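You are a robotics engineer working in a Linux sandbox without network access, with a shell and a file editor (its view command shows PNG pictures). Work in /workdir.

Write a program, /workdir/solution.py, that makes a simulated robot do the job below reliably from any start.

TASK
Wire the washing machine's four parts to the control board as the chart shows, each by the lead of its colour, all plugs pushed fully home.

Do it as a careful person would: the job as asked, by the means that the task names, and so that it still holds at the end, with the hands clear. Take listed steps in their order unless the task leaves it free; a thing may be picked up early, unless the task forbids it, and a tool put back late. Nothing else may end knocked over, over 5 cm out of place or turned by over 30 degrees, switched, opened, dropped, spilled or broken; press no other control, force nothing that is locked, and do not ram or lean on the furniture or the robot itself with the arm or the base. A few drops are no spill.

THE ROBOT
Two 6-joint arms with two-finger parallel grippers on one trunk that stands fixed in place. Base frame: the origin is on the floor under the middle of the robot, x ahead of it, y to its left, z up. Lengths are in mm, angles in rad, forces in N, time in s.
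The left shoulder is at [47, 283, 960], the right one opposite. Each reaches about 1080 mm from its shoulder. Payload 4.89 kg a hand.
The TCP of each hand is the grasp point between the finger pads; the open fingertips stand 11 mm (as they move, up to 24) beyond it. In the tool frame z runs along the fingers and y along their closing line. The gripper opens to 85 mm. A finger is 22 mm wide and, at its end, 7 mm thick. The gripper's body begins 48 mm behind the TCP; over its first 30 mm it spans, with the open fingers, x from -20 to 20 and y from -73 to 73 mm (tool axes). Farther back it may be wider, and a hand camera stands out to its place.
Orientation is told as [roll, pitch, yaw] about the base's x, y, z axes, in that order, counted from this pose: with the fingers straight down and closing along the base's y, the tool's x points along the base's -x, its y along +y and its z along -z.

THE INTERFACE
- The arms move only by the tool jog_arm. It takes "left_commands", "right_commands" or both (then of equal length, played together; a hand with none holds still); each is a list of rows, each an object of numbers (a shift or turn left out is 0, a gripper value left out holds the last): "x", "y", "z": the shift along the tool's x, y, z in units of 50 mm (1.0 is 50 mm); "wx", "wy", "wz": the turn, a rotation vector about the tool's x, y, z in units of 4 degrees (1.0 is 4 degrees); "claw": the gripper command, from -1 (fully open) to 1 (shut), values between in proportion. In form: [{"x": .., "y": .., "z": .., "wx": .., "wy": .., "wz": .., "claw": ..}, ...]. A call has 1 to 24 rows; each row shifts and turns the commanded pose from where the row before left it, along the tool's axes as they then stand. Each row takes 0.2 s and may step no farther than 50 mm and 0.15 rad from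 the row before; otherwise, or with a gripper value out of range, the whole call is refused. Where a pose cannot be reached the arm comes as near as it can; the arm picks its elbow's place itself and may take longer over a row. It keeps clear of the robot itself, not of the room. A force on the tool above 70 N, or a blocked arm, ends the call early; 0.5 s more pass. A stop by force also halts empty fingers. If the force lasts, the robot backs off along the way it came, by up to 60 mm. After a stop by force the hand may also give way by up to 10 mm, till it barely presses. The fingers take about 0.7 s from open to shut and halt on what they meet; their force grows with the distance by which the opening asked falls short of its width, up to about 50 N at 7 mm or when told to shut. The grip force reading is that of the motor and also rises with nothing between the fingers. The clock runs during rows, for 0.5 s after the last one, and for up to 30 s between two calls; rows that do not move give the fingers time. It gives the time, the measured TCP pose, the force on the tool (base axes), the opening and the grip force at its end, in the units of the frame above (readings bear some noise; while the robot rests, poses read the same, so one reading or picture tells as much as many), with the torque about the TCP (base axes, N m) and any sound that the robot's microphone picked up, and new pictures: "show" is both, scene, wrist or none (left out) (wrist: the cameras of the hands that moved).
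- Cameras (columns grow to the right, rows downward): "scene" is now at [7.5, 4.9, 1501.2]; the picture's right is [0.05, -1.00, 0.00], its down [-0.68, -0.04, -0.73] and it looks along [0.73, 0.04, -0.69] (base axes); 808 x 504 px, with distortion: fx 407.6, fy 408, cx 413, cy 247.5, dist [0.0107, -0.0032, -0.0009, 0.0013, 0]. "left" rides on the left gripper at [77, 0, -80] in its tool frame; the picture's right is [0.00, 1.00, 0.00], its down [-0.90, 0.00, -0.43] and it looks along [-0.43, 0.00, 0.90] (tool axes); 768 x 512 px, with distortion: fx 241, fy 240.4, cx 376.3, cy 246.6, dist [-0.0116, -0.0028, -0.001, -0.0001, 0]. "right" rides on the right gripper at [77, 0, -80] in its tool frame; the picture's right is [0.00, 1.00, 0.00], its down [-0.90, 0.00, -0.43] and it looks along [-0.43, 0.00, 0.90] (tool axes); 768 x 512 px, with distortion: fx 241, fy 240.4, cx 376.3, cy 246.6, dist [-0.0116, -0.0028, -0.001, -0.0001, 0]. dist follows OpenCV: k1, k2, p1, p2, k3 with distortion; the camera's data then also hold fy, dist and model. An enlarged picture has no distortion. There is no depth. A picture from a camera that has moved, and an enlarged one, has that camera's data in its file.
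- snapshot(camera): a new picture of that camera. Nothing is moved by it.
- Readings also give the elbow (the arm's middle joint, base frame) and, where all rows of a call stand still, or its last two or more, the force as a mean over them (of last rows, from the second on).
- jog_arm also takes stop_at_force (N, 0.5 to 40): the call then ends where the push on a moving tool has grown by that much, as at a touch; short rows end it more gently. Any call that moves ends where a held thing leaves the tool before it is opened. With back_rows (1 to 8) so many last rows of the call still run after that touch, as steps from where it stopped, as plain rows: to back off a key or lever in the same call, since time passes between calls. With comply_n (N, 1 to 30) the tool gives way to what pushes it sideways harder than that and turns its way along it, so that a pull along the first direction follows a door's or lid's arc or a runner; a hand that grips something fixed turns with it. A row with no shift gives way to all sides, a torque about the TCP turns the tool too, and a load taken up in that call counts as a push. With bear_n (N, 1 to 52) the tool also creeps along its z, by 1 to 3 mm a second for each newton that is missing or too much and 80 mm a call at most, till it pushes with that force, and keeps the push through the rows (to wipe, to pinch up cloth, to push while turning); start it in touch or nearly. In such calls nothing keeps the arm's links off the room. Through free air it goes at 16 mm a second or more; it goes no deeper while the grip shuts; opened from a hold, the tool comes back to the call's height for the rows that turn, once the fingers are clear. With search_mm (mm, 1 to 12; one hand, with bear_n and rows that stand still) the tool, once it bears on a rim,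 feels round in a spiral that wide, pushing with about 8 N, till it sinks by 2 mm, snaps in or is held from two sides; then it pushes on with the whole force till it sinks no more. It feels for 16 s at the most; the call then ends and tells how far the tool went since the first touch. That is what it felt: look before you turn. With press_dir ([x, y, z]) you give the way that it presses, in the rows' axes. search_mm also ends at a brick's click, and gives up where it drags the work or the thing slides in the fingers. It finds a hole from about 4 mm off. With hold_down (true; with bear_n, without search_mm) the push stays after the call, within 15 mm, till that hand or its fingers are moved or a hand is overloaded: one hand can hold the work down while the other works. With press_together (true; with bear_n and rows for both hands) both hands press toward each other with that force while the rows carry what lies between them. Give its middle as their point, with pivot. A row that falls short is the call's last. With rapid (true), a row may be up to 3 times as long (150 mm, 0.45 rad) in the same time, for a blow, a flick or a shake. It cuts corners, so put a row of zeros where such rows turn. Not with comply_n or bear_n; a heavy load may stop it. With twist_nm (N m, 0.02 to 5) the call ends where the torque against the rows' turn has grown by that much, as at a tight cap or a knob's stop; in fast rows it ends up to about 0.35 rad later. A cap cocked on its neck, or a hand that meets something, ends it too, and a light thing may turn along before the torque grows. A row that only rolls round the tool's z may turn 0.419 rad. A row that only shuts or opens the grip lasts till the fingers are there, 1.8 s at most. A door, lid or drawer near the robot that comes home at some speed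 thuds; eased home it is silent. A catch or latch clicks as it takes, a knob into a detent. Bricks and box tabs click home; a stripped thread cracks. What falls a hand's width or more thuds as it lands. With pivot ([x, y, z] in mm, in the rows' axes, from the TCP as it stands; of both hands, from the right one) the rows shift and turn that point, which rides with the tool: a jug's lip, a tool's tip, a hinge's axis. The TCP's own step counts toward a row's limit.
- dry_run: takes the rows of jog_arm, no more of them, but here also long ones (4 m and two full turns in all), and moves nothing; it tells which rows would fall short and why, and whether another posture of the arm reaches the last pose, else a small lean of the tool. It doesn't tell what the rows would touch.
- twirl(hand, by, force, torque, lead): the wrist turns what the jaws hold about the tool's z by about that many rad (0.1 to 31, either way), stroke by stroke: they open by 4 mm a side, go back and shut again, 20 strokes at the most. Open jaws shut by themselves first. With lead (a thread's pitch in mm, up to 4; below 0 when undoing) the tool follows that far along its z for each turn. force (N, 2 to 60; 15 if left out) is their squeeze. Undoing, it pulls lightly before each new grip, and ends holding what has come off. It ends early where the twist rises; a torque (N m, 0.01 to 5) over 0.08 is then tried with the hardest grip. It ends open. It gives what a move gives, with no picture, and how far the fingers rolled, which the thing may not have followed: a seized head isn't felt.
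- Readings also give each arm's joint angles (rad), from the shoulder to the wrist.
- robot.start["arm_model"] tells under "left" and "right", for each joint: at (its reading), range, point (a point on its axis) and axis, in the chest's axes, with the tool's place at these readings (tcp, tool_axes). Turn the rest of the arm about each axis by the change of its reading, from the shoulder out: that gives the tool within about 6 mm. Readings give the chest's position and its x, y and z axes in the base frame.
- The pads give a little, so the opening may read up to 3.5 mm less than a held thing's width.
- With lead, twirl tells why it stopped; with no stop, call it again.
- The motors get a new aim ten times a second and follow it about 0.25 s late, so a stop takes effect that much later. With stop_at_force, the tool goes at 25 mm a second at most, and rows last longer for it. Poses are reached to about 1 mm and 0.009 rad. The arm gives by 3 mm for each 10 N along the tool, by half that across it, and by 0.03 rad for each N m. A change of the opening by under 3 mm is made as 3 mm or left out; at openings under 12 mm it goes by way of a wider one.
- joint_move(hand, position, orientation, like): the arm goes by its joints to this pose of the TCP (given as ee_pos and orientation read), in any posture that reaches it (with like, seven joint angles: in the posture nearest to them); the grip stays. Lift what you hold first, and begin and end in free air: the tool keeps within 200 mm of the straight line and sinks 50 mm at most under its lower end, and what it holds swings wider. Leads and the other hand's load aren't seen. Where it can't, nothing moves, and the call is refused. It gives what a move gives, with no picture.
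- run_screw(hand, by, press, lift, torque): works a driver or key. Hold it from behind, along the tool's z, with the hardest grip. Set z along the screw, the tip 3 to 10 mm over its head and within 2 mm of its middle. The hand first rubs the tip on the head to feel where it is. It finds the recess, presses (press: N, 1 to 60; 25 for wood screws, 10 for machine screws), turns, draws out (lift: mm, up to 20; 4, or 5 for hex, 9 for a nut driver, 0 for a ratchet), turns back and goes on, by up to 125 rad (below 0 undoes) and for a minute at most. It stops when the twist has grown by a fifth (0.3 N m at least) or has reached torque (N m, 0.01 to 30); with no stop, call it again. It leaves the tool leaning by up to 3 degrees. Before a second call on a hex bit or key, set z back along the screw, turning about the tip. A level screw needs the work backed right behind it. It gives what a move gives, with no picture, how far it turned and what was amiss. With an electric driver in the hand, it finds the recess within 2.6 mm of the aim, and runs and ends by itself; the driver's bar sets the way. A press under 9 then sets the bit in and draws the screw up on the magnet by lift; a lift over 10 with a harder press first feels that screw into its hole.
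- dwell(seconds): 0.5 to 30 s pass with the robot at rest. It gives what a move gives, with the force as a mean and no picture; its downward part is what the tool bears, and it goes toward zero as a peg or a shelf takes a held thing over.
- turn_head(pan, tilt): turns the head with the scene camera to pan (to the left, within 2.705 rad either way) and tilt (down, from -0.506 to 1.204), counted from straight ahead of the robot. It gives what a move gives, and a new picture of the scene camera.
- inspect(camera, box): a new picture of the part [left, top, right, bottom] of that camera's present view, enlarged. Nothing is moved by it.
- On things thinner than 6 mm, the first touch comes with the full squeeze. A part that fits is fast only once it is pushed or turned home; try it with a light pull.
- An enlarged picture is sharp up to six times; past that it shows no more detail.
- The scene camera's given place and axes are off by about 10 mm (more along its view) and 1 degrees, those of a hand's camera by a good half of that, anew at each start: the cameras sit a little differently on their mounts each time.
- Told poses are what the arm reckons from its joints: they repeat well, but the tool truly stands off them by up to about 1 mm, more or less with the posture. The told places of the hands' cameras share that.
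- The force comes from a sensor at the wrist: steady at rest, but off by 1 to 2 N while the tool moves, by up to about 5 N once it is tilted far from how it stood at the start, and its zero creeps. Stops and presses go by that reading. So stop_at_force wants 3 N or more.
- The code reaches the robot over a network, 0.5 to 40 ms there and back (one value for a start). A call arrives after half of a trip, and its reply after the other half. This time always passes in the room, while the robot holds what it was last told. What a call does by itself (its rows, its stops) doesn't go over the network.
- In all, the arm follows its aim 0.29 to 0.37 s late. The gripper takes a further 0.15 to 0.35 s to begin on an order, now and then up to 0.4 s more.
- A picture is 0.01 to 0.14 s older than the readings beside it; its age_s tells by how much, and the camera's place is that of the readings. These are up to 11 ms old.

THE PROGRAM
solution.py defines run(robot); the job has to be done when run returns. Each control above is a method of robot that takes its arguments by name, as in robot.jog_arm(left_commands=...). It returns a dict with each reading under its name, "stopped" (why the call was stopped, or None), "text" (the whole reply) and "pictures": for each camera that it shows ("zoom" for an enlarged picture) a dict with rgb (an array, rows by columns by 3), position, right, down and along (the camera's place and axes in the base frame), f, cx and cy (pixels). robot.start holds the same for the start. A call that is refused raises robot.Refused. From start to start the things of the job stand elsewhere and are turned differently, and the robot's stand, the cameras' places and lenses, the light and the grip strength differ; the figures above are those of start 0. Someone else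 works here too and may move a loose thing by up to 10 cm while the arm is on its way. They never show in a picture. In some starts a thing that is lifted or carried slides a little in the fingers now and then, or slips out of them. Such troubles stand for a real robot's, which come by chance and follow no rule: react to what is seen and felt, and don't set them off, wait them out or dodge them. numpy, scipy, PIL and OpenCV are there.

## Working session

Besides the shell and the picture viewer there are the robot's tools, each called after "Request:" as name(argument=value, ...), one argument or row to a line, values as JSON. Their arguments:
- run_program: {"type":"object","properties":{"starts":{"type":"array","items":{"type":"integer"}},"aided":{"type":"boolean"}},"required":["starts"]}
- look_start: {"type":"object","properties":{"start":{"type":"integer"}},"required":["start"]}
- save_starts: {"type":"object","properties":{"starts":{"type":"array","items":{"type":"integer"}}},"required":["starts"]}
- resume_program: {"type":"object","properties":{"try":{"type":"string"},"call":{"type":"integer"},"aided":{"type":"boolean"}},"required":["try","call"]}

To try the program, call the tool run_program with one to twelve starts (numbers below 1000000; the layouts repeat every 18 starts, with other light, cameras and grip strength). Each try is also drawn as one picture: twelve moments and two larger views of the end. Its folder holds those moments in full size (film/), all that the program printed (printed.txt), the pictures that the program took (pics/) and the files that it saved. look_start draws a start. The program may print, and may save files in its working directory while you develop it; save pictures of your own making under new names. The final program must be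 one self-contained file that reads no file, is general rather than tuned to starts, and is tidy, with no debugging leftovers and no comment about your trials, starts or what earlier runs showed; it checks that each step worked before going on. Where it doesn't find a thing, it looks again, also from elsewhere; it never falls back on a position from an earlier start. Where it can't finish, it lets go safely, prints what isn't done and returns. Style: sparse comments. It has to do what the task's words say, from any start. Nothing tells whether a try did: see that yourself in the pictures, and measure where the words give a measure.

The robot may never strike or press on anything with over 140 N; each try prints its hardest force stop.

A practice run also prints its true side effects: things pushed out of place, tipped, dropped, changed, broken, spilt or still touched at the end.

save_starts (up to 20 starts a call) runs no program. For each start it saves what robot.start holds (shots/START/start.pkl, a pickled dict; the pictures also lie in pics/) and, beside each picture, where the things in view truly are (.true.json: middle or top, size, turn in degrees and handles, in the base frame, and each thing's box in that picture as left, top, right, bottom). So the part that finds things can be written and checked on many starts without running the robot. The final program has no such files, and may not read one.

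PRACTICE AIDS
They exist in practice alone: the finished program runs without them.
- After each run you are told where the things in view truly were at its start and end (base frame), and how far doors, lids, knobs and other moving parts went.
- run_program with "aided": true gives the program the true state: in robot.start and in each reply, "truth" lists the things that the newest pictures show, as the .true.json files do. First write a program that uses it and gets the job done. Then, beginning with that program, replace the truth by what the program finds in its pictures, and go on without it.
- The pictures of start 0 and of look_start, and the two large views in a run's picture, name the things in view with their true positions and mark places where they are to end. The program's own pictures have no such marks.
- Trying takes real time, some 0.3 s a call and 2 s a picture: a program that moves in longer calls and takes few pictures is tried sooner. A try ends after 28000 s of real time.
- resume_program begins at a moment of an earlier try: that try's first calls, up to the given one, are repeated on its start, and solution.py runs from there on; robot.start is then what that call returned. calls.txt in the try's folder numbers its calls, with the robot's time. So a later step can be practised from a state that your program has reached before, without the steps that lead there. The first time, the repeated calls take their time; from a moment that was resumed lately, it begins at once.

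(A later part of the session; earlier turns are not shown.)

```bash
cd /workdir && cat src/a_geom.py src/c_arm.py src/d_cell.py
```

```text
"""Wires a washing machine's four parts to the control board, as the chart on the table shows.

The plugs lie flat and the sockets face up, so each plug is gripped with the hand leaning over its
cable, tipped nose down and pushed home with the hand leaning the other way.
Lengths are in mm, angles in rad, forces in N.
"""
import collections
import itertools
import math

import cv2
import numpy as np
from scipy.optimize import least_squares, linear_sum_assignment
from scipy.spatial import cKDTree
from scipy.spatial.transform import Rotation

X, Y, Z = np.eye(3)
DEG = math.pi / 180

# Plug axes: toward the nose, across the wide side, across the thin side; origin in the body's middle.
BODY = np.array([12.0, 9.0, 7.5])
EDGE_RADIUS = 1.5
NOSE = np.array([23.2, 5.9, 4.05])
NOSE_END = np.array([25.0, 5.3, 2.0])
NOSE_TIP = NOSE_END[0]
NOSE_LENGTH = NOSE_TIP - BODY[0]

# From plug to plug: a lead lying on the table, and one that stands up from a socket.
LEAD_LENGTH = 348.0
LEAD_SPAN = 278.0

# Panel axes: away from the robot, along the row of sockets, up; origin amid the sockets' tops.
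SOCKET_ROW = np.array([275.0, 170.0, 72.0, 24.0, -24.0, -72.0, -170.0, -270.0])
BOARD_SOCKETS = (2, 3, 4, 5)
PART_SOCKETS = (0, 1, 6, 7)
SOCKET_OVER_TABLE = 47.0
SOCKET_OVER_PANEL = 35.0
BENCH_HEIGHT = 750.0
PANEL_FRONT = -47.0
PANEL_END = 336.0

# A plug is carried with its middle this high over the table, and waits this far before its socket.
CARRY_HEIGHT = 80.0
GATE = -95.0
# Held this high, a lead hangs free.
HOIST_HEIGHT = 380.0

FINGER_TIP = 23.5
FINGER_HALF_WIDTH = 11.0

# Hue range in degrees and least saturation.
COLOURS = {"red": (-25, 17, 0.5), "yellow": (39, 72, 0.52), "green": (95, 165, 0.33), "blue": (205, 245, 0.4)}


class Trouble(Exception):
    """A step didn't work out."""


def unit(v):
    return v / np.linalg.norm(v)


def wrap(angle):
    return (angle + math.pi) % (2 * math.pi) - math.pi


def turned(rotvec):
    return Rotation.from_rotvec(rotvec).as_matrix()


def rotvec_of(matrix):
    return Rotation.from_matrix(matrix).as_rotvec()


def level(angle):
    return np.array([math.cos(angle), math.sin(angle), 0.0])


def bearing(v):
    return math.atan2(v[1], v[0])


def angle_about(axis, a, b):
    return math.atan2(axis @ np.cross(a, b), a @ b - (a @ axis) * (b @ axis))


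def tool_axes(heading, tilt):
    """Hand with its camera on the side `heading`; a positive tilt swings the fingers to that side."""
    x = level(heading) * math.cos(tilt) + Z * math.sin(tilt)
    z = level(heading) * math.sin(tilt) - Z * math.cos(tilt)
    return np.column_stack([x, np.cross(z, x), z])


def heading_of(axes):
    return math.atan2(axes[0, 1], -axes[1, 1])


class Pose:
    """A place and three axes (the columns of R)."""

    def __init__(self, p, R):
        self.p, self.R = np.asarray(p, float), np.asarray(R, float)

    def __matmul__(self, other):
        return Pose(self.at(other.p), self.R @ other.R)

    def at(self, local):
        return self.p + np.asarray(local, float) @ self.R.T

    def local(self, point):
        return (np.asarray(point, float) - self.p) @ self.R

    def inverse(self):
        return Pose(-self.p @ self.R, self.R.T)

    def shifted(self, by):
        return Pose(self.p + by, self.R)


def grid(a, b):
    return np.stack(np.broadcast_arrays(a[:, None], b[None, :], 0.0), -1)


def span(half, step):
    return np.arange(-half, half + step / 2, step)


class Linkage:
    """Inverse kinematics of one arm, in the posture that it starts in."""

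    def __init__(self, start, name):
        model, joints = start["arm_model"][name], [0, 1, 3, 4, 5, 6]
        chest = Pose(start["chest position"], np.array(start["chest axes"]).T)
        self.rest, self.limits = np.array(model["at"])[joints], np.array(model["range"])[joints]
        points = chest.at(np.array(model["point"])[joints])
        axes = [unit(chest.R @ model["axis"][j]) for j in joints]
        tool = chest @ Pose(model["tcp"], np.array(model["tool_axes"]).T)
        wrist = tool.p + tool.R[:, 2] * ((points[4] - tool.p) @ tool.R[:, 2])
        self.base, self.hand_length = points[0], np.linalg.norm(tool.p - wrist)
        self.offset, self.knuckle = (wrist - self.base) @ axes[1], (wrist - points[3]) @ axes[4]
        self.upper, self.fore = (np.linalg.norm(np.cross(points[k + 1] - points[k], axes[1])) for k in (1, 2))
        self.branch = np.sign(axes[4] @ np.cross(axes[1], tool.R[:, 2]))
        self.signs = np.sign([axes[0] @ Z, 1, axes[2] @ axes[1], axes[3] @ axes[1], 1, axes[5] @ tool.R[:, 2]])
        self.rest_angles = self._angles(tool)[0]

    def _angles(self, pose):
        x, _, z = pose.R.T
        wrist = pose.p - z * self.hand_length
        out = wrist - self.base
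        swing = bearing(out) - math.asin(np.clip(self.offset / math.hypot(out[0], out[1]), -1, 1))
        ahead, pivot = level(swing), level(swing + math.pi / 2)
        bend_axis = self.branch * unit(np.cross(pivot, z))
        knuckle = wrist - bend_axis * self.knuckle
        forward, up = (knuckle - self.base) @ ahead, knuckle[2] - self.base[2]
        length = math.hypot(forward, up)
        elbow = math.acos(np.clip((length ** 2 - self.upper ** 2 - self.fore ** 2) / (2 * self.upper * self.fore), -1, 1))
        shoulder = math.atan2(forward, up) - math.atan2(self.fore * math.sin(elbow), self.upper + self.fore * math.cos(elbow))
        angles = [swing, shoulder, elbow, angle_about(pivot, Z, bend_axis) - shoulder - elbow,
                  angle_about(bend_axis, pivot, z), angle_about(z, bend_axis, x)]
        return np.array(angles), self.upper + self.fore - length, np.array([wrist, knuckle, knuckle - pivot * self.offset])

    def solve(self, pose):
        """Joint angles, spare reach (below 0 where the pose can't be had) and the wrist's three housings."""
        angles, spare, housings = self._angles(pose)
        middle = self.limits.mean(1)
        joints = middle + wrap(self.rest + self.signs * (angles - self.rest_angles) - middle)
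        if (abs(joints - middle) > np.ptp(self.limits, axis=1) / 2 - 0.04).any() or abs(math.sin(joints[4])) < 0.3:
            spare = -1.0
        return joints, spare, housings


def hand_spheres(opening):
    """The hand as spheres (x, y, z, radius) in the tool's axes."""
    spheres = [(0, 0, -100, 42), (0, 0, -135, 42), (83, 0, -90, 19), (55, 0, -105, 10), (0, 0, -62, 20)]
    spheres += [(-48, y, z, 10) for y in (-10, 10) for z in (-88, -118)]
    for side in (-1, 1):
        gap = opening / 2
        spheres += [(x, side * (gap + 3.5), z, 3.5) for x in (-7.5, 7.5) for z in (FINGER_TIP - 3.5, 13, 6, -1, -8)]
        spheres += [(x, side * (gap + 9), z, 4) for x in (-4, 4) for z in (6, -2)]
        spheres += [(0, side * (gap + 12), -18, 13), (0, side * (gap + 21), -38, 17), (0, side * (gap / 4 + 43.5), -62, 20)]
    return np.array(spheres, float)


def fingertip_corners(tool):
    """The two corners of the fingers' ends, midway between the fingers, the lower one first."""
    corners = tool.at([[side * FINGER_HALF_WIDTH, 0, FINGER_TIP] for side in (-1, 1)])
    return corners[np.argsort(corners[:, 2])]


def spin_between(a, b):
    return wrap(heading_of(b) - heading_of(a))


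def between(a, b, spin, step, angle):
    """Poses from a to b, turning by `spin` about the vertical on the way."""
    rest = rotvec_of(turned(-Z * spin) @ b.R @ a.R.T)
    count = max(1, math.ceil(max(np.linalg.norm(b.p - a.p) / step, math.hypot(spin, np.linalg.norm(rest)) / angle)))
    return [Pose(a.p + (b.p - a.p) * t, turned(Z * spin * t) @ turned(rest * t) @ a.R) for t in np.arange(1, count + 1) / count]


def line(a, b, step):
    return between(a, b, spin_between(a.R, b.R), step, 0.09)


def through(corners, step):
    return [pose for a, b in zip(corners, corners[1:]) for pose in line(a, b, step)]


class Arm:
    """Moves one arm and keeps track of its commanded pose."""

    def __init__(self, robot, name):
        self.robot, self.name, self.reply = robot, name, robot.start
        self.side = 1 if name == "left" else -1
        self.linkage = Linkage(robot.start, name)
        self.aim, self.heard_snap = self.pose, False

    @property
    def pose(self):
        R = Rotation.from_euler("xyz", self.reply[f"{self.name}_orientation"]).as_matrix()
        return Pose(self.reply[f"{self.name}_ee_pos"], R @ tool_axes(math.pi, 0))

    @property
    def opening(self):
        return self.reply[f"{self.name}_opening"]

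    @property
    def holds_plug(self):
        return 2 * BODY[2] - 2 < self.opening < 2 * BODY[1] + 2

    def send(self, rows, **options):
        self.reply = self.robot.jog_arm(**{f"{self.name}_commands": rows}, **options)
        self.heard_snap |= any(line.startswith("heard") and ("snap" in line or "click" in line)
                               for line in self.reply["text"].splitlines())
        if self.reply["stopped"]:
            self.aim = self.pose
        return not self.reply["stopped"]

    def follow(self, poses, **options):
        """Goes through the poses, one to a row; False if the arm was stopped."""
        for first in range(0, len(poses), 24):
            rows = []
            for pose in poses[first:first + 24]:
                step = self.aim.inverse() @ pose
                values = np.r_[step.p / 50, rotvec_of(step.R) / (4 * DEG)]
                rows.append(dict(zip(("x", "y", "z", "wx", "wy", "wz"), map(float, values))))
                self.aim = pose
            if not self.send(rows, **options):
                return False
        return True

    def travel(self, poses, **options):
        """Follows poses through free air and comes to rest; further steps count from where the tool then is."""
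        went = self.follow(poses + poses[-1:] * 2, **options)
        self.aim = self.pose
        return went

    def press_down(self, force, rows=5, **options):
        self.send([{}] * rows, bear_n=force, press_dir=[float(v) for v in self.aim.R.T @ -Z], **options)
        self.aim = self.pose

    def open_to(self, opening):
        self.send([{"claw": float(1 - opening / 42.5)}])

    def shut(self):
        self.open_to(0)
        return self.opening


class Cell:
    """The robot's cameras, and what they have shown of the panel and the chart."""

    def __init__(self, robot):
        self.robot = robot
        self.arms = [Arm(robot, "left"), Arm(robot, "right")]
        self.lenses = {name: View(picture) for name, picture in robot.start["pictures"].items()}
        self.brackets = {arm.name: arm.pose.inverse() @ self.lenses[arm.name].told for arm in self.arms}
        self.mounts = {name: np.zeros(6) for name in self.lenses}
        self.balances = {name: np.ones(3) for name in self.lenses}
        self.panel = self.holes = None
        self.table_edge = -900.0
        self.plugged = {}

    @property
    def table(self):
        return self.panel.p[2] - SOCKET_OVER_TABLE

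    @property
    def cruise(self):
        """A height at which the hand passes over everything; plugged leads arch up high."""
        return (BENCH_HEIGHT if self.panel is None else self.table) + (225 if self.plugged else 160)

    def socket(self, index):
        return Pose(self.holes[index], self.panel.R)

    def snapshot(self, camera):
        return View(self.robot.snapshot(camera=camera)["pictures"][camera], self.mounts[camera], self.balances[camera])

    def zoom(self, camera, points, margin):
        """An enlarged picture that holds the points with `margin` mm around them."""
        lens = self.lenses[camera]
        for arm in self.arms:
            if arm.name == camera:
                lens.told = arm.pose @ self.brackets[camera]
        around = np.reshape(points, (-1, 1, 3)) + margin * np.vstack([np.eye(3), -np.eye(3)])
        pixels = lens.remount(self.mounts[camera]).project(around.reshape(-1, 3))
        low, high = pixels.min(0), pixels.max(0)
        size = lens.size * np.clip(((high - low) / lens.size).max(), 1 / 6, 0.95)
        corner = np.clip((low + high - size) / 2, 0, lens.size - size)
        reply = self.robot.inspect(camera=camera, box=[int(v) for v in (*corner, *(corner + size))])
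        return View(reply["pictures"]["zoom"], self.mounts[camera], self.balances[camera])

    def obstacles(self):
        """Boxes (u0, u1, v0, v1, top) in the panel's axes: table, panel, board, parts, chart, sockets, plugs."""
        boxes = [(self.table_edge, 900, -1500, 1500, -SOCKET_OVER_TABLE),
                 (PANEL_FRONT, 122, -PANEL_END, PANEL_END, -SOCKET_OVER_PANEL),
                 (-23, 105, -96, 96, -22), (65, 105, -96, 96, 2), (135, 900, -1500, 1500, 330)]
        for k, v in enumerate(SOCKET_ROW):
            boxes.append((-12, 12, v - 15, v + 15, 0))
            if k in PART_SOCKETS:
                boxes.append((14, 115, v - 38, v + 38, 2))
            if k in self.plugged:
                boxes += [(-9, 9, v - 7.5, v + 7.5, 25), (-4, 4, v - 4, v + 4, 36)]
        return np.array(boxes, float)

    def clearance(self, centres, radii):
        if self.panel is None:
            return (centres[:, 2] - radii).min() - BENCH_HEIGHT - 2 * SOCKET_OVER_TABLE
        u, v, z = self.panel.local(centres).T[..., None]
        u0, u1, v0, v1, top = self.obstacles().T
        gaps = np.stack([np.maximum(u0 - u, u - u1), np.maximum(v0 - v, v - v1), z - top])
        return (np.linalg.norm(np.maximum(gaps, 0), axis=0).min(1) - radii).min()

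    def spare_reach(self, arm, pose, spheres, margin):
        """The arm's spare reach at a pose; below 0 where it can't get there or comes too near to something."""
        _, spare, housings = arm.linkage.solve(pose)
        if spare < 0 or self.clearance(np.vstack([pose.at(spheres[:, :3]), housings]), np.r_[spheres[:, 3], 62, 62, 62]) < margin:
            return -1.0
        return spare

    def passable(self, arm, poses, spheres, margin):
        joints = np.array([arm.linkage.solve(pose)[0] for pose in poses])
        return abs(np.diff(joints, axis=0)).max() < 1 and all(self.spare_reach(arm, p, spheres, margin) > 2 for p in poses[1:])

    def leg(self, arm, a, b, margin):
        """A straight stretch that the empty hand can follow, turning either way round, or None."""
        short = spin_between(a.R, b.R)
        for spin in (short, short - math.copysign(2 * math.pi, short)):
            poses = between(a, b, spin, 36.0, 0.13)
            if self.passable(arm, [a] + poses, hand_spheres(arm.opening), margin):
                return poses
        return None

    def route(self, arm, goal):
        """Poses that lead the empty hand up, across and down to the goal, or None."""
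        def stations(pose):
            for pull, upright in itertools.product((0, 60, 140), (False, True)):
                place = np.r_[pose.p[:2] + pull * unit(arm.linkage.base[:2] - pose.p[:2]), max(self.cruise, pose.p[2])]
                yield Pose(place, tool_axes(heading_of(pose.R), 0) if upright else pose.R)

        ups = enumerate(self.leg(arm, arm.aim, station, -3) for station in stations(arm.aim))
        downs = enumerate((station, self.leg(arm, station, goal, 0)) for station in stations(goal))
        for (_, up), (_, (station, down)) in sorted(itertools.product(ups, downs), key=lambda pair: pair[0][0] + pair[1][0]):
            across = up and down and self.leg(arm, up[-1], station, 8)
            if across:
                return up + across + down
        return None

    def fly(self, arm, goal, beyond=None):
        poses = self.route(arm, goal)
        if poses is None or not arm.travel(poses + (line(goal, beyond, 15.0) if beyond else [])):
            raise Trouble(f"the {arm.name} hand can't get to {np.round(goal.p)}")

    def park(self, arm):
        place = Pose([500, arm.side * 520, BENCH_HEIGHT + 250], tool_axes(math.pi, 0))
        if np.linalg.norm(arm.aim.p - place.p) > 10:
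            self.fly(arm, place)

    def use(self, arm):
        """Gets the other arm out of the way."""
        self.park(self.arms[arm.side > 0])

    def within_reach(self, arm, pose):
        """The pose, drawn toward the shoulder as far as need be."""
        for _ in range(40):
            if arm.linkage.solve(pose)[1] > 20:
                break
            pose = pose.shifted(np.r_[10 * unit(arm.linkage.base[:2] - pose.p[:2]), 0])
        return pose

    def even_out_colours(self, camera, view):
        """Takes the colour cast from the grey table in front of the panel."""
        spots = self.panel.at(grid(np.arange(-150, -60, 3.0), span(300, 3.0)) - Z * SOCKET_OVER_TABLE)
        grey = np.median(view.sample(spots)[view.sees(spots)], axis=0) / view.balance
        self.balances[camera] = grey.mean() / grey

    def find_panel(self):
        bench = Pose([850, 0, BENCH_HEIGHT + SOCKET_OVER_TABLE], np.eye(3))
        for pan, tilt in ((None, None), (0.0, 0.75), (0.3, 0.75), (-0.3, 0.75)):
            if pan is not None:
                self.lenses["scene"] = View(self.robot.turn_head(pan=pan, tilt=tilt)["pictures"]["scene"])
            view = self.zoom("scene", [bench.at([u, v, 0]) for u in (-150, 150) for v in (-450, 450)], 30)
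            row = find_socket_row(view, bench, 250, 620, 18 * DEG, 0.09, 1.2)
            if row is not None:
                self.panel = Pose(along_sight(view, row.p, Z, bench.p), row.R)
                return
        raise Trouble("the panel isn't in sight")

    def adjust(self, sightings):
        """Fits the holes' places and the hand cameras' mounts to all sightings of the holes."""
        names = [arm.name for arm in self.arms]

        def errors(x):
            holes, mounts = x[12:].reshape(-1, 3), dict(zip(names, x[:12].reshape(2, 6)))
            misses = [ray_miss(view.remount(mounts[name]), pixel, holes[k]) for name, view, k, pixel in sightings]
            offsets = holes - holes.mean(0)
            row = (offsets - np.outer(SOCKET_ROW - SOCKET_ROW.mean(), level(bearing(SOCKET_ROW @ offsets)))).ravel()
            return np.concatenate(misses + [mount_prior(m) for m in mounts.values()] + [row])

        x = least_squares(errors, np.concatenate([self.mounts[n] for n in names] + [self.holes.ravel()]), loss="soft_l1").x
        self.mounts.update(zip(names, x[:12].reshape(2, 6)))
        self.holes = x[12:].reshape(-1, 3)
        along = level(bearing(SOCKET_ROW @ (self.holes - self.holes.mean(0))))
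        self.panel = Pose(self.holes.mean(0) - along * SOCKET_ROW.mean(), np.column_stack([np.cross(along, Z), along, Z]))

    def survey(self):
        """Looks at the holes from all round with both hands; returns the pictures of the labels."""
        sightings, labels = [], {}
        for arm in self.arms:
            s, seen = arm.side, 0
            for u, v, up, heading, tilt in ((-30, 110, 150, 180, 0), (0, 60, 110, 90, -30), (-20, 200, 110, 90, 25),
                                            (-30, 190, 100, 180, -25), (-10, 130, 110, 270, 0), (-30, 130, 105, 180, 5)):
                axes = self.panel.R @ tool_axes(s * heading * DEG, tilt * DEG)
                self.fly(arm, self.within_reach(arm, Pose(self.panel.at([u, s * v, up]), axes)))
                view = self.snapshot(arm.name)
                if self.holes is None:
                    found = find_socket_row(view, self.panel, 90, 380, 5 * DEG, 0.24, 0.8)
                    found = found and (find_socket_row(view, found, 30, 330, 2 * DEG, 0.06, 0.8) or found)
                    if found is None:
                        continue
                    self.panel, self.holes = found, found.at(np.outer(SOCKET_ROW, Y))
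                pixels = {k: find_hole(view, self.socket(k), 14) for k in range(len(SOCKET_ROW))}
                new = [(arm.name, view, k, pixel) for k, pixel in pixels.items() if pixel is not None]
                if not seen and new:
                    self.even_out_colours(arm.name, view)
                sightings += new
                seen += len(new)
                if len(sightings) >= 4:
                    self.adjust(sightings)
            if seen < 10:
                raise Trouble(f"the {arm.name} camera doesn't show the sockets")
            for pair in ((0, 1), (2, 3)) if s > 0 else ((4, 5), (6, 7)):
                spots = {k: self.socket(k).shifted(self.panel.R @ [-33, 0, -SOCKET_OVER_PANEL]) for k in pair}
                view = self.zoom(arm.name, [spot.p for spot in spots.values()], 30)
                for k, spot in spots.items():
                    labels[k] = view.sample(spot.at(-grid(span(10, 1 / 3), span(22, 1 / 3)))).max(-1)
            self.park(arm)
        return labels

    def align_scene_camera(self):
        view = self.zoom("scene", self.holes, 60)
        self.even_out_colours("scene", view)
        row = find_socket_row(view, self.panel, 70, 360, 4 * DEG, 0.09, 1.2)
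        if row is None:
            raise Trouble("the head camera doesn't show the sockets")
        pixels = view.project(row.at(np.outer(SOCKET_ROW, Y)))
        for _ in range(2):
            def errors(mount):
                misses = [ray_miss(view.remount(mount), p, hole) for p, hole in zip(pixels, self.holes)]
                return np.concatenate(misses + [mount_prior(mount)])

            self.mounts["scene"] = least_squares(errors, self.mounts["scene"], loss="soft_l1").x
            view.remount(self.mounts["scene"])
            exact = [find_hole(view, self.socket(k), 6) for k in range(len(SOCKET_ROW))]
            pixels = [p if e is None else e for p, e in zip(pixels, exact)]

    def find_table_edge(self):
        """Notes how far the table reaches toward the robot, from where its top gives way to its darker side."""
        us = np.arange(-400, -100, 1.0)
        places = self.panel.at(grid(us, span(300, 3.0)) - Z * SOCKET_OVER_TABLE)
        shades = np.median(self.zoom("scene", places[::299, ::200], 10).sample(places).mean(-1), axis=1)
        steps = abs(np.gradient(cv2.GaussianBlur(shades[:, None], (0, 0), 2)[:, 0]))
        self.table_edge = us[np.nonzero(steps > 0.6 * steps.max())[0][-1]] - 2

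    def read_wiring(self, labels):
        """For each colour, its socket on the board and its part's socket."""
        for middle, half in ((0, 300), (120, 250), (-120, 250), (0, 480)):
            corners = [self.panel.at([u, middle + v, z]) for u, z in ((150, -30), (330, 240)) for v in (-half, half)]
            rows = read_chart(self.zoom("scene", corners, 0))
            if len(rows) < len(COLOURS):
                continue
            columns = []
            for side, sockets in enumerate((BOARD_SOCKETS, PART_SOCKETS)):
                likeness = np.array([[text_likeness(rows[c][side], labels[k]) for k in sockets] for c in COLOURS])
                order = linear_sum_assignment(-likeness)
                if likeness[order].mean() > 0.6:
                    columns.append([sockets[k] for k in order[1]])
            if len(columns) == 2:
                return dict(zip(COLOURS, zip(*columns)))
        raise Trouble("the chart can't be read")
```

```bash
cd /workdir && cat src/b_vision.py
```

```text
class View:
    """A picture with its camera. `mount` corrects the told camera pose, `balance` the colour cast."""

    def __init__(self, picture, mount=np.zeros(6), balance=np.ones(3)):
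        self.rgb, self.balance = picture["rgb"], balance
        u, _, vt = np.linalg.svd(np.array([picture["right"], picture["down"], picture["along"]], float).T)
        self.told = Pose(picture["position"], u @ vt)
        self.focal = np.array([picture["f"], picture.get("fy", picture["f"])])
        self.centre = np.array([picture["cx"], picture["cy"]])
        self.dist = np.array(picture.get("dist", np.zeros(5)), float)
        self.size = np.array(self.rgb.shape[1::-1])
        self.remount(mount)

    def remount(self, mount):
        self.pose = self.told @ Pose(mount[:3], turned(mount[3:]))
        return self

    def _distort(self, n):
        k1, k2, p1, p2, k3 = self.dist
        x, y = n[..., 0], n[..., 1]
        r = np.minimum(x * x + y * y, 5.0)
        gain = 1 + r * (k1 + r * (k2 + r * k3))
        return np.stack([x * gain + 2 * p1 * x * y + p2 * (r + 2 * x * x),
                         y * gain + p1 * (r + 2 * y * y) + 2 * p2 * x * y], -1)

    def project(self, points):
        c = self.pose.local(points)
        n = np.clip(c[..., :2] / np.maximum(c[..., 2:], 1e-3), -5, 5)
        return self._distort(n) * self.focal + self.centre

    def sees(self, points):
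        pixel = self.project(points)
        return ((pixel >= 0) & (pixel <= self.size - 1)).all(-1)

    def ray(self, pixel):
        seen = (np.asarray(pixel, float) - self.centre) / self.focal
        n = seen.copy()
        for _ in range(6):
            n += seen - self._distort(n)
        return unit(self.pose.R @ np.append(n, 1.0))

    def colours(self):
        return (self.rgb * self.balance).astype(np.float32)

    def sample(self, points):
        pixel = self.project(points).astype(np.float32)
        return cv2.remap(self.colours(), pixel[..., 0], pixel[..., 1], cv2.INTER_LINEAR)


def colour_mask(image, colour):
    low, high, saturation = COLOURS[colour]
    hue, sat, value = cv2.split(cv2.cvtColor(image, cv2.COLOR_RGB2HSV))
    return (((hue - low) % 360 < high - low) & (sat > saturation) & (sat * value > 7)).astype(np.uint8)


def disc(radius):
    size = 2 * max(1, round(radius)) + 1
    return cv2.getStructuringElement(cv2.MORPH_ELLIPSE, (size, size))


def hole_match(view, frame, half_u, half_v, step, blur):
    """How much each place of the frame's plane looks like a socket's black hole in its white top."""
    u, v = span(10, step), span(12, step)
    hole = np.outer(np.clip((6.5 - abs(u)) / step + 0.5, 0, 1), np.clip((4.7 - abs(v)) / step + 0.5, 0, 1))
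    template = cv2.GaussianBlur((1 - hole).astype(np.float32), (0, 0), blur / step)
    image = view.sample(frame.at(grid(span(half_u + 10, step), span(half_v + 12, step)))).mean(-1)
    return cv2.matchTemplate(image, template, cv2.TM_CCOEFF_NORMED)


def find_hole(view, frame, reach):
    """The pixel of the hole near the frame's origin, or None."""
    step = 0.25
    if not view.sees(frame.p):
        return None
    match = hole_match(view, frame, reach, reach, step, 0.6)
    i, j = np.unravel_index(match.argmax(), match.shape)
    if match[i, j] < 0.88 or not (0 < i < len(match) - 1 and 0 < j < len(match) - 1):
        return None
    peak = [k + (m[0] - m[2]) / (2 * (m[0] + m[2] - 2 * m[1]))
            for k, m in ((i, match[i - 1:i + 2, j]), (j, match[i, j - 1:j + 2]))]
    return view.project(frame.at([peak[0] * step - reach, peak[1] * step - reach, 0]))


def find_socket_row(view, frame, half_u, half_v, yaw_range, scale_range, blur):
    """The panel's frame from the pattern of its holes; their spacing gives the height."""
    match = np.maximum(hole_match(view, frame, half_u, half_v, 1.0, blur), 0) ** 4
    match = cv2.resize(cv2.dilate(match, np.ones((3, 5), np.uint8)), None, fx=0.5, fy=0.5, interpolation=cv2.INTER_AREA)
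    pad, (rows, cols) = 180, match.shape
    padded = np.pad(match, pad)
    best = (0,)
    for yaw, scale in itertools.product(span(yaw_range, 0.6 * DEG), 1 + span(scale_range, 0.01)):
        shifts = pad + np.rint(np.outer(SOCKET_ROW * scale / 2, level(yaw + math.pi / 2)[:2])).astype(int)
        total = sum(padded[i:i + rows, j:j + cols] for i, j in shifts)
        i, j = np.unravel_index(total.argmax(), total.shape)
        if total[i, j] > best[0]:
            best = (total[i, j], yaw, scale, frame.at([2 * i + 0.5 - half_u, 2 * j + 0.5 - half_v, 0]))
    if best[0] < 3:
        return None
    _, yaw, scale, middle = best
    return Pose(view.pose.p + (middle - view.pose.p) / scale, turned(Z * yaw) @ frame.R)


def along_sight(view, point, normal, through):
    """Where the line of sight to a point meets a plane."""
    sight = point - view.pose.p
    return view.pose.p + sight * ((through - view.pose.p) @ normal) / (sight @ normal)


def ray_miss(view, pixel, point):
    """By how much a pixel's ray misses a point, across the picture."""
    ray, offset = view.ray(pixel), point - view.pose.p
    return (offset - ray * (offset @ ray)) @ view.pose.R[:, :2]


def mount_prior(mount):
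    return np.r_[mount[:3] * 0.05, mount[3:] * 25]


def chart_text(brightness, region):
    """The white writing in one of the chart's black fields, upright and cropped."""
    outline = cv2.convexHull(cv2.findNonZero(region))[:, 0].astype(np.float32)
    corners = outline[[np.argmax(outline @ d) for d in ((-1, -1), (1, -1), (1, 1), (-1, 1))]]
    width, height = 160, 80
    warp = cv2.getPerspectiveTransform(corners, np.float32([[0, 0], [width, 0], [width, height], [0, height]]))
    field = cv2.warpPerspective(brightness, warp, (width, height))[5:-5, 4:-4]
    ink = cv2.findNonZero((field > (field.min() + field.max()) / 2).astype(np.uint8))
    x, y, w, h = cv2.boundingRect(ink)
    return field[y:y + h, x:x + w]


def read_chart(view):
    """For each colour whose bar joins two black fields: the writing at the bar's left and right."""
    image = cv2.GaussianBlur(view.colours(), (0, 0), 0.7)
    brightness = image.max(-1)
    dark = (brightness < 0.33 * np.percentile(brightness, 95)).astype(np.uint8)
    fields = cv2.connectedComponents(dark)[1]
    rows = {}
    for colour in COLOURS:
        count, labels, stats, _ = cv2.connectedComponentsWithStats(colour_mask(image, colour) & (1 - dark))
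        for k in sorted(range(1, count), key=lambda k: -stats[k, cv2.CC_STAT_AREA])[:6]:
            ys, xs = np.nonzero(labels == k)
            length = np.ptp(xs)
            if length < 40 or not 0.03 < len(xs) / length ** 2 < 0.15:
                continue
            line = np.polyfit(xs, ys, 1)
            ends = []
            for end, way in ((xs.min(), -1), (xs.max(), 1)):
                x = np.rint(end + way * np.linspace(1, 0.08 * length, 8))
                hit = fields[np.clip(np.rint(np.polyval(line, x)), 0, len(dark) - 1).astype(int),
                             np.clip(x, 0, dark.shape[1] - 1).astype(int)]
                region = (fields == np.bincount(hit[hit > 0], minlength=1).argmax()).astype(np.uint8)
                if hit.any() and 0.04 < region.sum() / length ** 2 < 0.3:
                    ends.append(chart_text(brightness, region))
            if len(ends) == 2:
                rows[colour] = ends
                break
    return rows


def text_likeness(text, label):
    """How well writing from the chart fits a label, which is sampled at 3 pixels a mm."""
    best = -1.0
    for height, width in itertools.product(range(15, 40, 2), range(16, 112, 2)):
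        if 0.5 < (width / height) / (text.shape[1] / text.shape[0]) < 1.7:
            template = cv2.resize(text, (width, height), interpolation=cv2.INTER_AREA)
            template = cv2.copyMakeBorder(template, 3, 3, 5, 5, cv2.BORDER_CONSTANT, value=float(text.min()))
            best = max(best, cv2.matchTemplate(-label, template, cv2.TM_CCOEFF_NORMED).max())
    return best


class Patch:
    """The part of a picture around a point, laid on a plane square to the line of sight."""

    def __init__(self, view, centre, half, step):
        self.eye, self.half, self.step = view.pose.p, half, step
        self.range = np.linalg.norm(centre - self.eye)
        z = unit(centre - self.eye)
        x = unit(np.cross(view.pose.R[:, 1], z))
        self.plane = Pose(centre, np.column_stack([x, np.cross(z, x), z]))
        self.image = view.sample(self.plane.at(grid(span(half, step), span(half, step))))

    def pixels(self, points):
        c = (points - self.eye) @ self.plane.R
        return (c[..., :2] * self.range / c[..., 2:] + self.half) / self.step

    def nearest(self, pixels):
        return np.moveaxis(np.clip(np.rint(pixels), 0, len(self.image) - 1).astype(int), -1, 0)


class Silhouette(Patch):
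    """The outline of one colour: rough, but it draws a fit in from far off."""

    scales, tolerance, sees_nose = (4, 3, 2, 2, 1.5, 1.5, 1, 1, 1, 1, 1), 1.2, False

    def __init__(self, view, centre, colour, half=45.0, step=0.3):
        super().__init__(view, centre, half, step)
        mask = cv2.morphologyEx(colour_mask(cv2.GaussianBlur(self.image, (0, 0), 0.8), colour), cv2.MORPH_CLOSE, disc(0.6 / step))
        mask = cv2.morphologyEx(mask, cv2.MORPH_OPEN, disc(0.6 / step))
        outside, inside = (np.minimum(cv2.distanceTransform(m, cv2.DIST_L2, 5), 500) for m in (1 - mask, mask))
        self.distance = cv2.GaussianBlur(np.where(mask, 0.5 - inside, outside - 0.5) * step, (0, 0), 1.0)
        self.slope = np.dstack(np.gradient(self.distance, step)) @ self.plane.R[:, :2].T

    def thick_spots(self):
        """Rays through the middles of patches that are too thick to be cable, the nearest first."""
        count, _, _, middles = cv2.connectedComponentsWithStats((self.distance < -4.8).astype(np.uint8))
        spots = sorted((m[::-1] * self.step - self.half for m in middles[1:count]), key=np.linalg.norm)
        return [unit(self.plane.at([u, v, 0]) - self.eye) for u, v in spots]

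    def misses(self, points, normals):
        i, j = self.nearest(self.pixels(points))
        return self.distance[i, j], self.slope[i, j], abs(self.distance[i, j]), 1.0


class Edges(Patch):
    """Straight edges of any colour, sorted by their direction: exact, but only from near by."""

    scales, tolerance, sees_nose = (1.5, 1.5, 1, 1, 0.7, 0.7, 0.5, 0.5, 0.35, 0.35, 0.25, 0.25, 0.25), 0.35, True
    DIRECTIONS = 12

    def __init__(self, view, centre, half=36.0):
        super().__init__(view, centre, half, max(0.14, np.linalg.norm(centre - view.pose.p) / view.focal[0]))
        shades = np.log(self.image + 15)
        places = np.indices(shades.shape[:2]).transpose(1, 2, 0).astype(np.float32)
        taps = grid(span(10, 1), span(10, 1))
        self.closest = []
        for k in range(self.DIRECTIONS):
            normal = level(k * math.pi / self.DIRECTIONS)
            across, along = taps @ normal, taps @ np.cross(Z, normal)
            kernel = across * np.exp(-(across / 1.6) ** 2 - (along / 6) ** 2)
            contrast = np.linalg.norm(cv2.filter2D(shades, -1, 2 * kernel / abs(kernel).sum()), axis=-1)
            before, after = (cv2.remap(contrast, (places + way * normal[:2])[..., ::-1].astype(np.float32), None,
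                                       cv2.INTER_LINEAR, borderMode=cv2.BORDER_REPLICATE) for way in (-1, 1))
            faint = 4 * np.median(contrast) + 0.01
            crest = (contrast > np.maximum(before, after)) & (contrast > faint)
            crest[0, 0] = True
            shift = (after - before) / np.maximum(4 * contrast - 2 * before - 2 * after, 1e-6)
            edges = np.dstack([places + shift[..., None] * normal[:2], contrast / (contrast + 0.08)])[crest]
            labels = cv2.distanceTransformWithLabels(np.uint8(~crest), cv2.DIST_L2, 5, labelType=cv2.DIST_LABEL_PIXEL)[1]
            self.closest.append(edges[labels - 1])
        self.closest = np.array(self.closest, np.float32)

    def misses(self, points, normals):
        pixels, flat = self.pixels(points), normals @ self.plane.R[:, :2]
        direction = np.rint(np.arctan2(flat[..., 1], flat[..., 0]) * self.DIRECTIONS / math.pi).astype(int)
        edge = self.closest[(direction % self.DIRECTIONS, *self.nearest(pixels))]
        offset = (pixels - edge[..., :2]) * self.step
        return (offset * flat).sum(-1), normals, np.linalg.norm(offset, axis=-1), edge[..., 2]


def plug_edges():
    """Points along the plug's edges, the normals of the two faces at each, its radius and its part."""
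    core, rows = BODY - EDGE_RADIUS, []
    for (i, j, k), a, b in itertools.product(((0, 1, 2), (1, 0, 2), (2, 0, 1)), (-1, 1), (-1, 1)):
        first, second = np.eye(3)[j] * a, np.eye(3)[k] * b
        rows += [(core * (np.eye(3)[i] * t + first + second), first, second, EDGE_RADIUS, "body")
                 for t in np.linspace(-0.85, 0.85, 6)]
    for s in (-1, 1):
        bevel = unit(np.array([NOSE[2] - NOSE_END[2], 0, s * (NOSE_END[0] - NOSE[0])]))
        rows += [([x, y, s * NOSE[2]], Y * np.sign(y), Z * s, 0, "nose") for x in (14.5, 18, 21.5) for y in (-NOSE[1], NOSE[1])]
        rows += [([NOSE[0], y, s * NOSE[2]], Z * s, bevel, 0, "nose") for y in (-4, 0, 4)]
        rows += [([NOSE_END[0], y, s * NOSE_END[2]], bevel, X, 0, "nose") for y in (-3, 3)]
        rows += [([NOSE_END[0], s * NOSE_END[1], z], Y * s, X, 0, "nose") for z in (-1, 1)]
        rows += [([x, 0, 0], Y, Z, s * radius, "sleeve") for x, radius in ((-15, 3.5), (-17, 3.18), (-19, 2.85))]
    return [np.array(column) for column in zip(*rows)]


EDGE_POINTS, FACE_A, FACE_B, EDGE_RADII, EDGE_PARTS = plug_edges()
PLUG_BOXES = ((0.6 - BODY, BODY - 0.6), ([0, 0.2 - NOSE[1], 0.2 - NOSE[2]], NOSE - 0.2), ([-30, -1.9, -1.9], [0, 1.9, 1.9]))


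def visible_edges(patch, p, R):
    """For many plug poses, in the plug's axes: the edges' points, their normals across the sight, their weights."""
    sight = np.einsum("nij,ni->nj", R, patch.eye - p)[:, None] - EDGE_POINTS + 1e-6
    sight /= np.linalg.norm(sight, axis=-1, keepdims=True)
    a, b = (sight * FACE_A).sum(-1), (sight * FACE_B).sum(-1)
    normals = (FACE_B * a[..., None] - FACE_A * b[..., None]) * np.sign(a)[..., None]
    normals /= np.linalg.norm(normals, axis=-1, keepdims=True)
    points = EDGE_POINTS + normals * EDGE_RADII[:, None]
    shown = np.where(EDGE_PARTS == "body", a * b < 0, (np.maximum(a, b) > 0) & patch.sees_nose) | (EDGE_PARTS == "sleeve")
    for low, high in PLUG_BOXES:
        near, far = (low - points) / sight, (high - points) / sight
        shown &= np.maximum(np.minimum(near, far).max(-1), 0) > np.maximum(near, far).min(-1)
    return points, normals, shown * np.minimum(np.hypot(a, b), 1)


def fit_plug(patches, guesses, slack, axes=np.eye(3), trust=1.0):
    """Fits the plug's edges from each guess; returns the poses with the share of edge that fits, the best first.

    `slack` is how far a pose may stray from its guess, along and about `axes`. Each of several
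    pictures may also be a little out of place.
    """
    p, R = np.array([g.p for g in guesses]), np.array([g.R for g in guesses])
    play = np.full(3 * len(patches), 0.4 if len(patches) > 1 else 0.01)
    basis = np.kron(np.eye(2 + len(patches)), axes)
    stiffness = basis @ np.diag((0.3 / np.r_[slack, play]) ** 2) @ basis.T
    damping = np.diag(np.r_[1, 1, 1, 100, 100, 100, 10 + 0 * play]) * 0.02
    strayed = np.zeros((len(p), len(basis)))
    for count, scale in enumerate(patches[0].scales):
        if count % 2 == 0:
            models = [visible_edges(patch, p, R) for patch in patches]
        normal = stiffness + damping * scale ** 2 + 0 * strayed[..., None]
        slope, share = strayed @ stiffness, 0
        for k, (patch, (points, normals, shown)) in enumerate(zip(patches, models)):
            columns = np.r_[0:6, 6 + 3 * k:9 + 3 * k]
            arms, shown = points @ R.transpose(0, 2, 1), shown * trust
            error, gradient, distance, strength = patch.misses((p + strayed[:, columns[6:]])[:, None] + arms,
                                                               normals @ R.transpose(0, 2, 1))
            jacobian = np.concatenate([gradient, np.cross(arms, gradient), gradient], -1)
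            weighted = (jacobian * (shown * strength / (1 + (distance / scale) ** 2) ** 2)[..., None]).transpose(0, 2, 1)
            normal[:, columns[:, None], columns] += weighted @ jacobian
            slope[:, columns] += (weighted @ error[..., None])[..., 0]
            share += (shown * strength * np.exp(-(distance / patch.tolerance) ** 2)).sum(1) / np.maximum(shown.sum(1), 15)
        change = -np.linalg.solve(normal, slope[..., None])[..., 0]
        strayed += change
        p, R = p + change[:, :3], turned(change[:, 3:6]) @ R
    share = share / len(patches) - 0.015 * (strayed[:, 6:] ** 2).sum(1)
    return [(Pose(p[k], R[k]), share[k]) for k in np.argsort(-share)]


def plug_axes(yaw, pitch, roll):
    return Rotation.from_euler("xyz", [roll, -pitch, yaw]).as_matrix()


def closest_point(eyes, rays):
    across = [np.eye(3) - np.outer(r, r) for r in rays]
    point = np.linalg.solve(sum(across) + 1e-9 * np.eye(3), sum(a @ e for a, e in zip(across, eyes)))
    return point, max(np.linalg.norm(a @ (point - e)) for a, e in zip(across, eyes))


def jittered(fits, by):
    return [pose.shifted(pose.R @ step) for pose, _ in fits for step in np.vstack([np.zeros(3), by * np.eye(3), -by * np.eye(3)])]


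def fit_loose_plug(views, middle, colour, table):
    """A plug's pose near `middle` and the share of its edges that fit; it most likely lies flat."""
    outlines, edges = [Silhouette(view, middle, colour) for view in views], [Edges(view, middle) for view in views]
    yaws, flat, free = np.arange(0, 360, 20) * DEG, [30, 30, 0.5, 0.01, 0.01, 1], [30, 30, 30, 1, 1, 1]
    guesses = [Pose([*middle[:2], table + height], plug_axes(yaw, 0, roll))
               for yaw in yaws for roll, height in ((0, BODY[2]), (90 * DEG, BODY[1]))]
    rough = [pose.shifted(way) for pose, _ in fit_plug(outlines, guesses, flat)[:8] for way in (0, X, -X, Y, -Y)]
    lying = fit_plug(edges, rough, flat)[0]
    guesses = [Pose(middle, plug_axes(yaw, pitch * DEG, roll * DEG))
               for yaw in yaws for pitch in (-70, -35, 0, 35, 70) for roll in (0, 45, 90, 135)]
    propped = fit_plug(edges, jittered(fit_plug(outlines, guesses, free)[:30] + [lying], 1.0), free)[0]
    return propped if propped[1] > lying[1] + 0.05 else lying


def locate_plug(views, near, colour, table, plausible):
    """The pose and fit of a loose plug seen in several views, at a place that is `plausible`."""
    rough = [Silhouette(view, near, colour, 70.0, 0.4) for view in views]
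    best, tried = (None, 0.0), []
    for pair in itertools.combinations(rough, 2):
        for rays in itertools.product(*(s.thick_spots()[:3] for s in pair)):
            middle, miss = closest_point([s.eye for s in pair], rays)
            if miss < 5 and best[1] < 0.5 and plausible(middle) and all(np.linalg.norm(middle - place) > 15 for place in tried):
                tried.append(middle)
                best = max(best, fit_loose_plug(views, middle, colour, table), key=lambda fit: fit[1])
    return best


def slit_under(view, socket, gap):
    """The height of the black slit at a plug's foot; one that is home shows only a hairline of shadow."""
    step = 0.05
    shades = view.sample(socket.at(grid(gap + np.arange(-2.5, 4, step), span(5, 0.25))[..., ::-1] - X * 8)).mean(1)
    white, colour = shades.min(1), np.ptp(shades, axis=1)
    return step * ((white < 0.2 * white.max()) & (colour < 0.3 * np.median(colour[-30:]))).sum()


def find_crossings(masks):
    """The upper colour, the lower colour and the pixel wherever one lead cuts another's outline in two."""
    found, widened = [], {colour: cv2.dilate(mask, disc(2)) > 0 for colour, mask in masks.items()}
    for lower, mask in masks.items():
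        count, labels, stats, _ = cv2.connectedComponentsWithStats(mask)
        pieces = [np.argwhere(labels == k) for k in range(1, count) if stats[k, cv2.CC_STAT_AREA] > 30]
        for a, b in itertools.combinations(pieces, 2):
            gaps, nearest = cKDTree(b).query(a)
            bridge = np.rint(np.linspace(a[gaps.argmin()], b[nearest[gaps.argmin()]], 20)).astype(int)
            for upper in sorted(set(masks) - {lower}):
                hidden = bridge[widened[upper][tuple(bridge.T)]]
                if gaps.min() < 65 and len(hidden) > 7:
                    found.append((upper, lower, tuple(hidden[len(hidden) // 2])))
    return found
```

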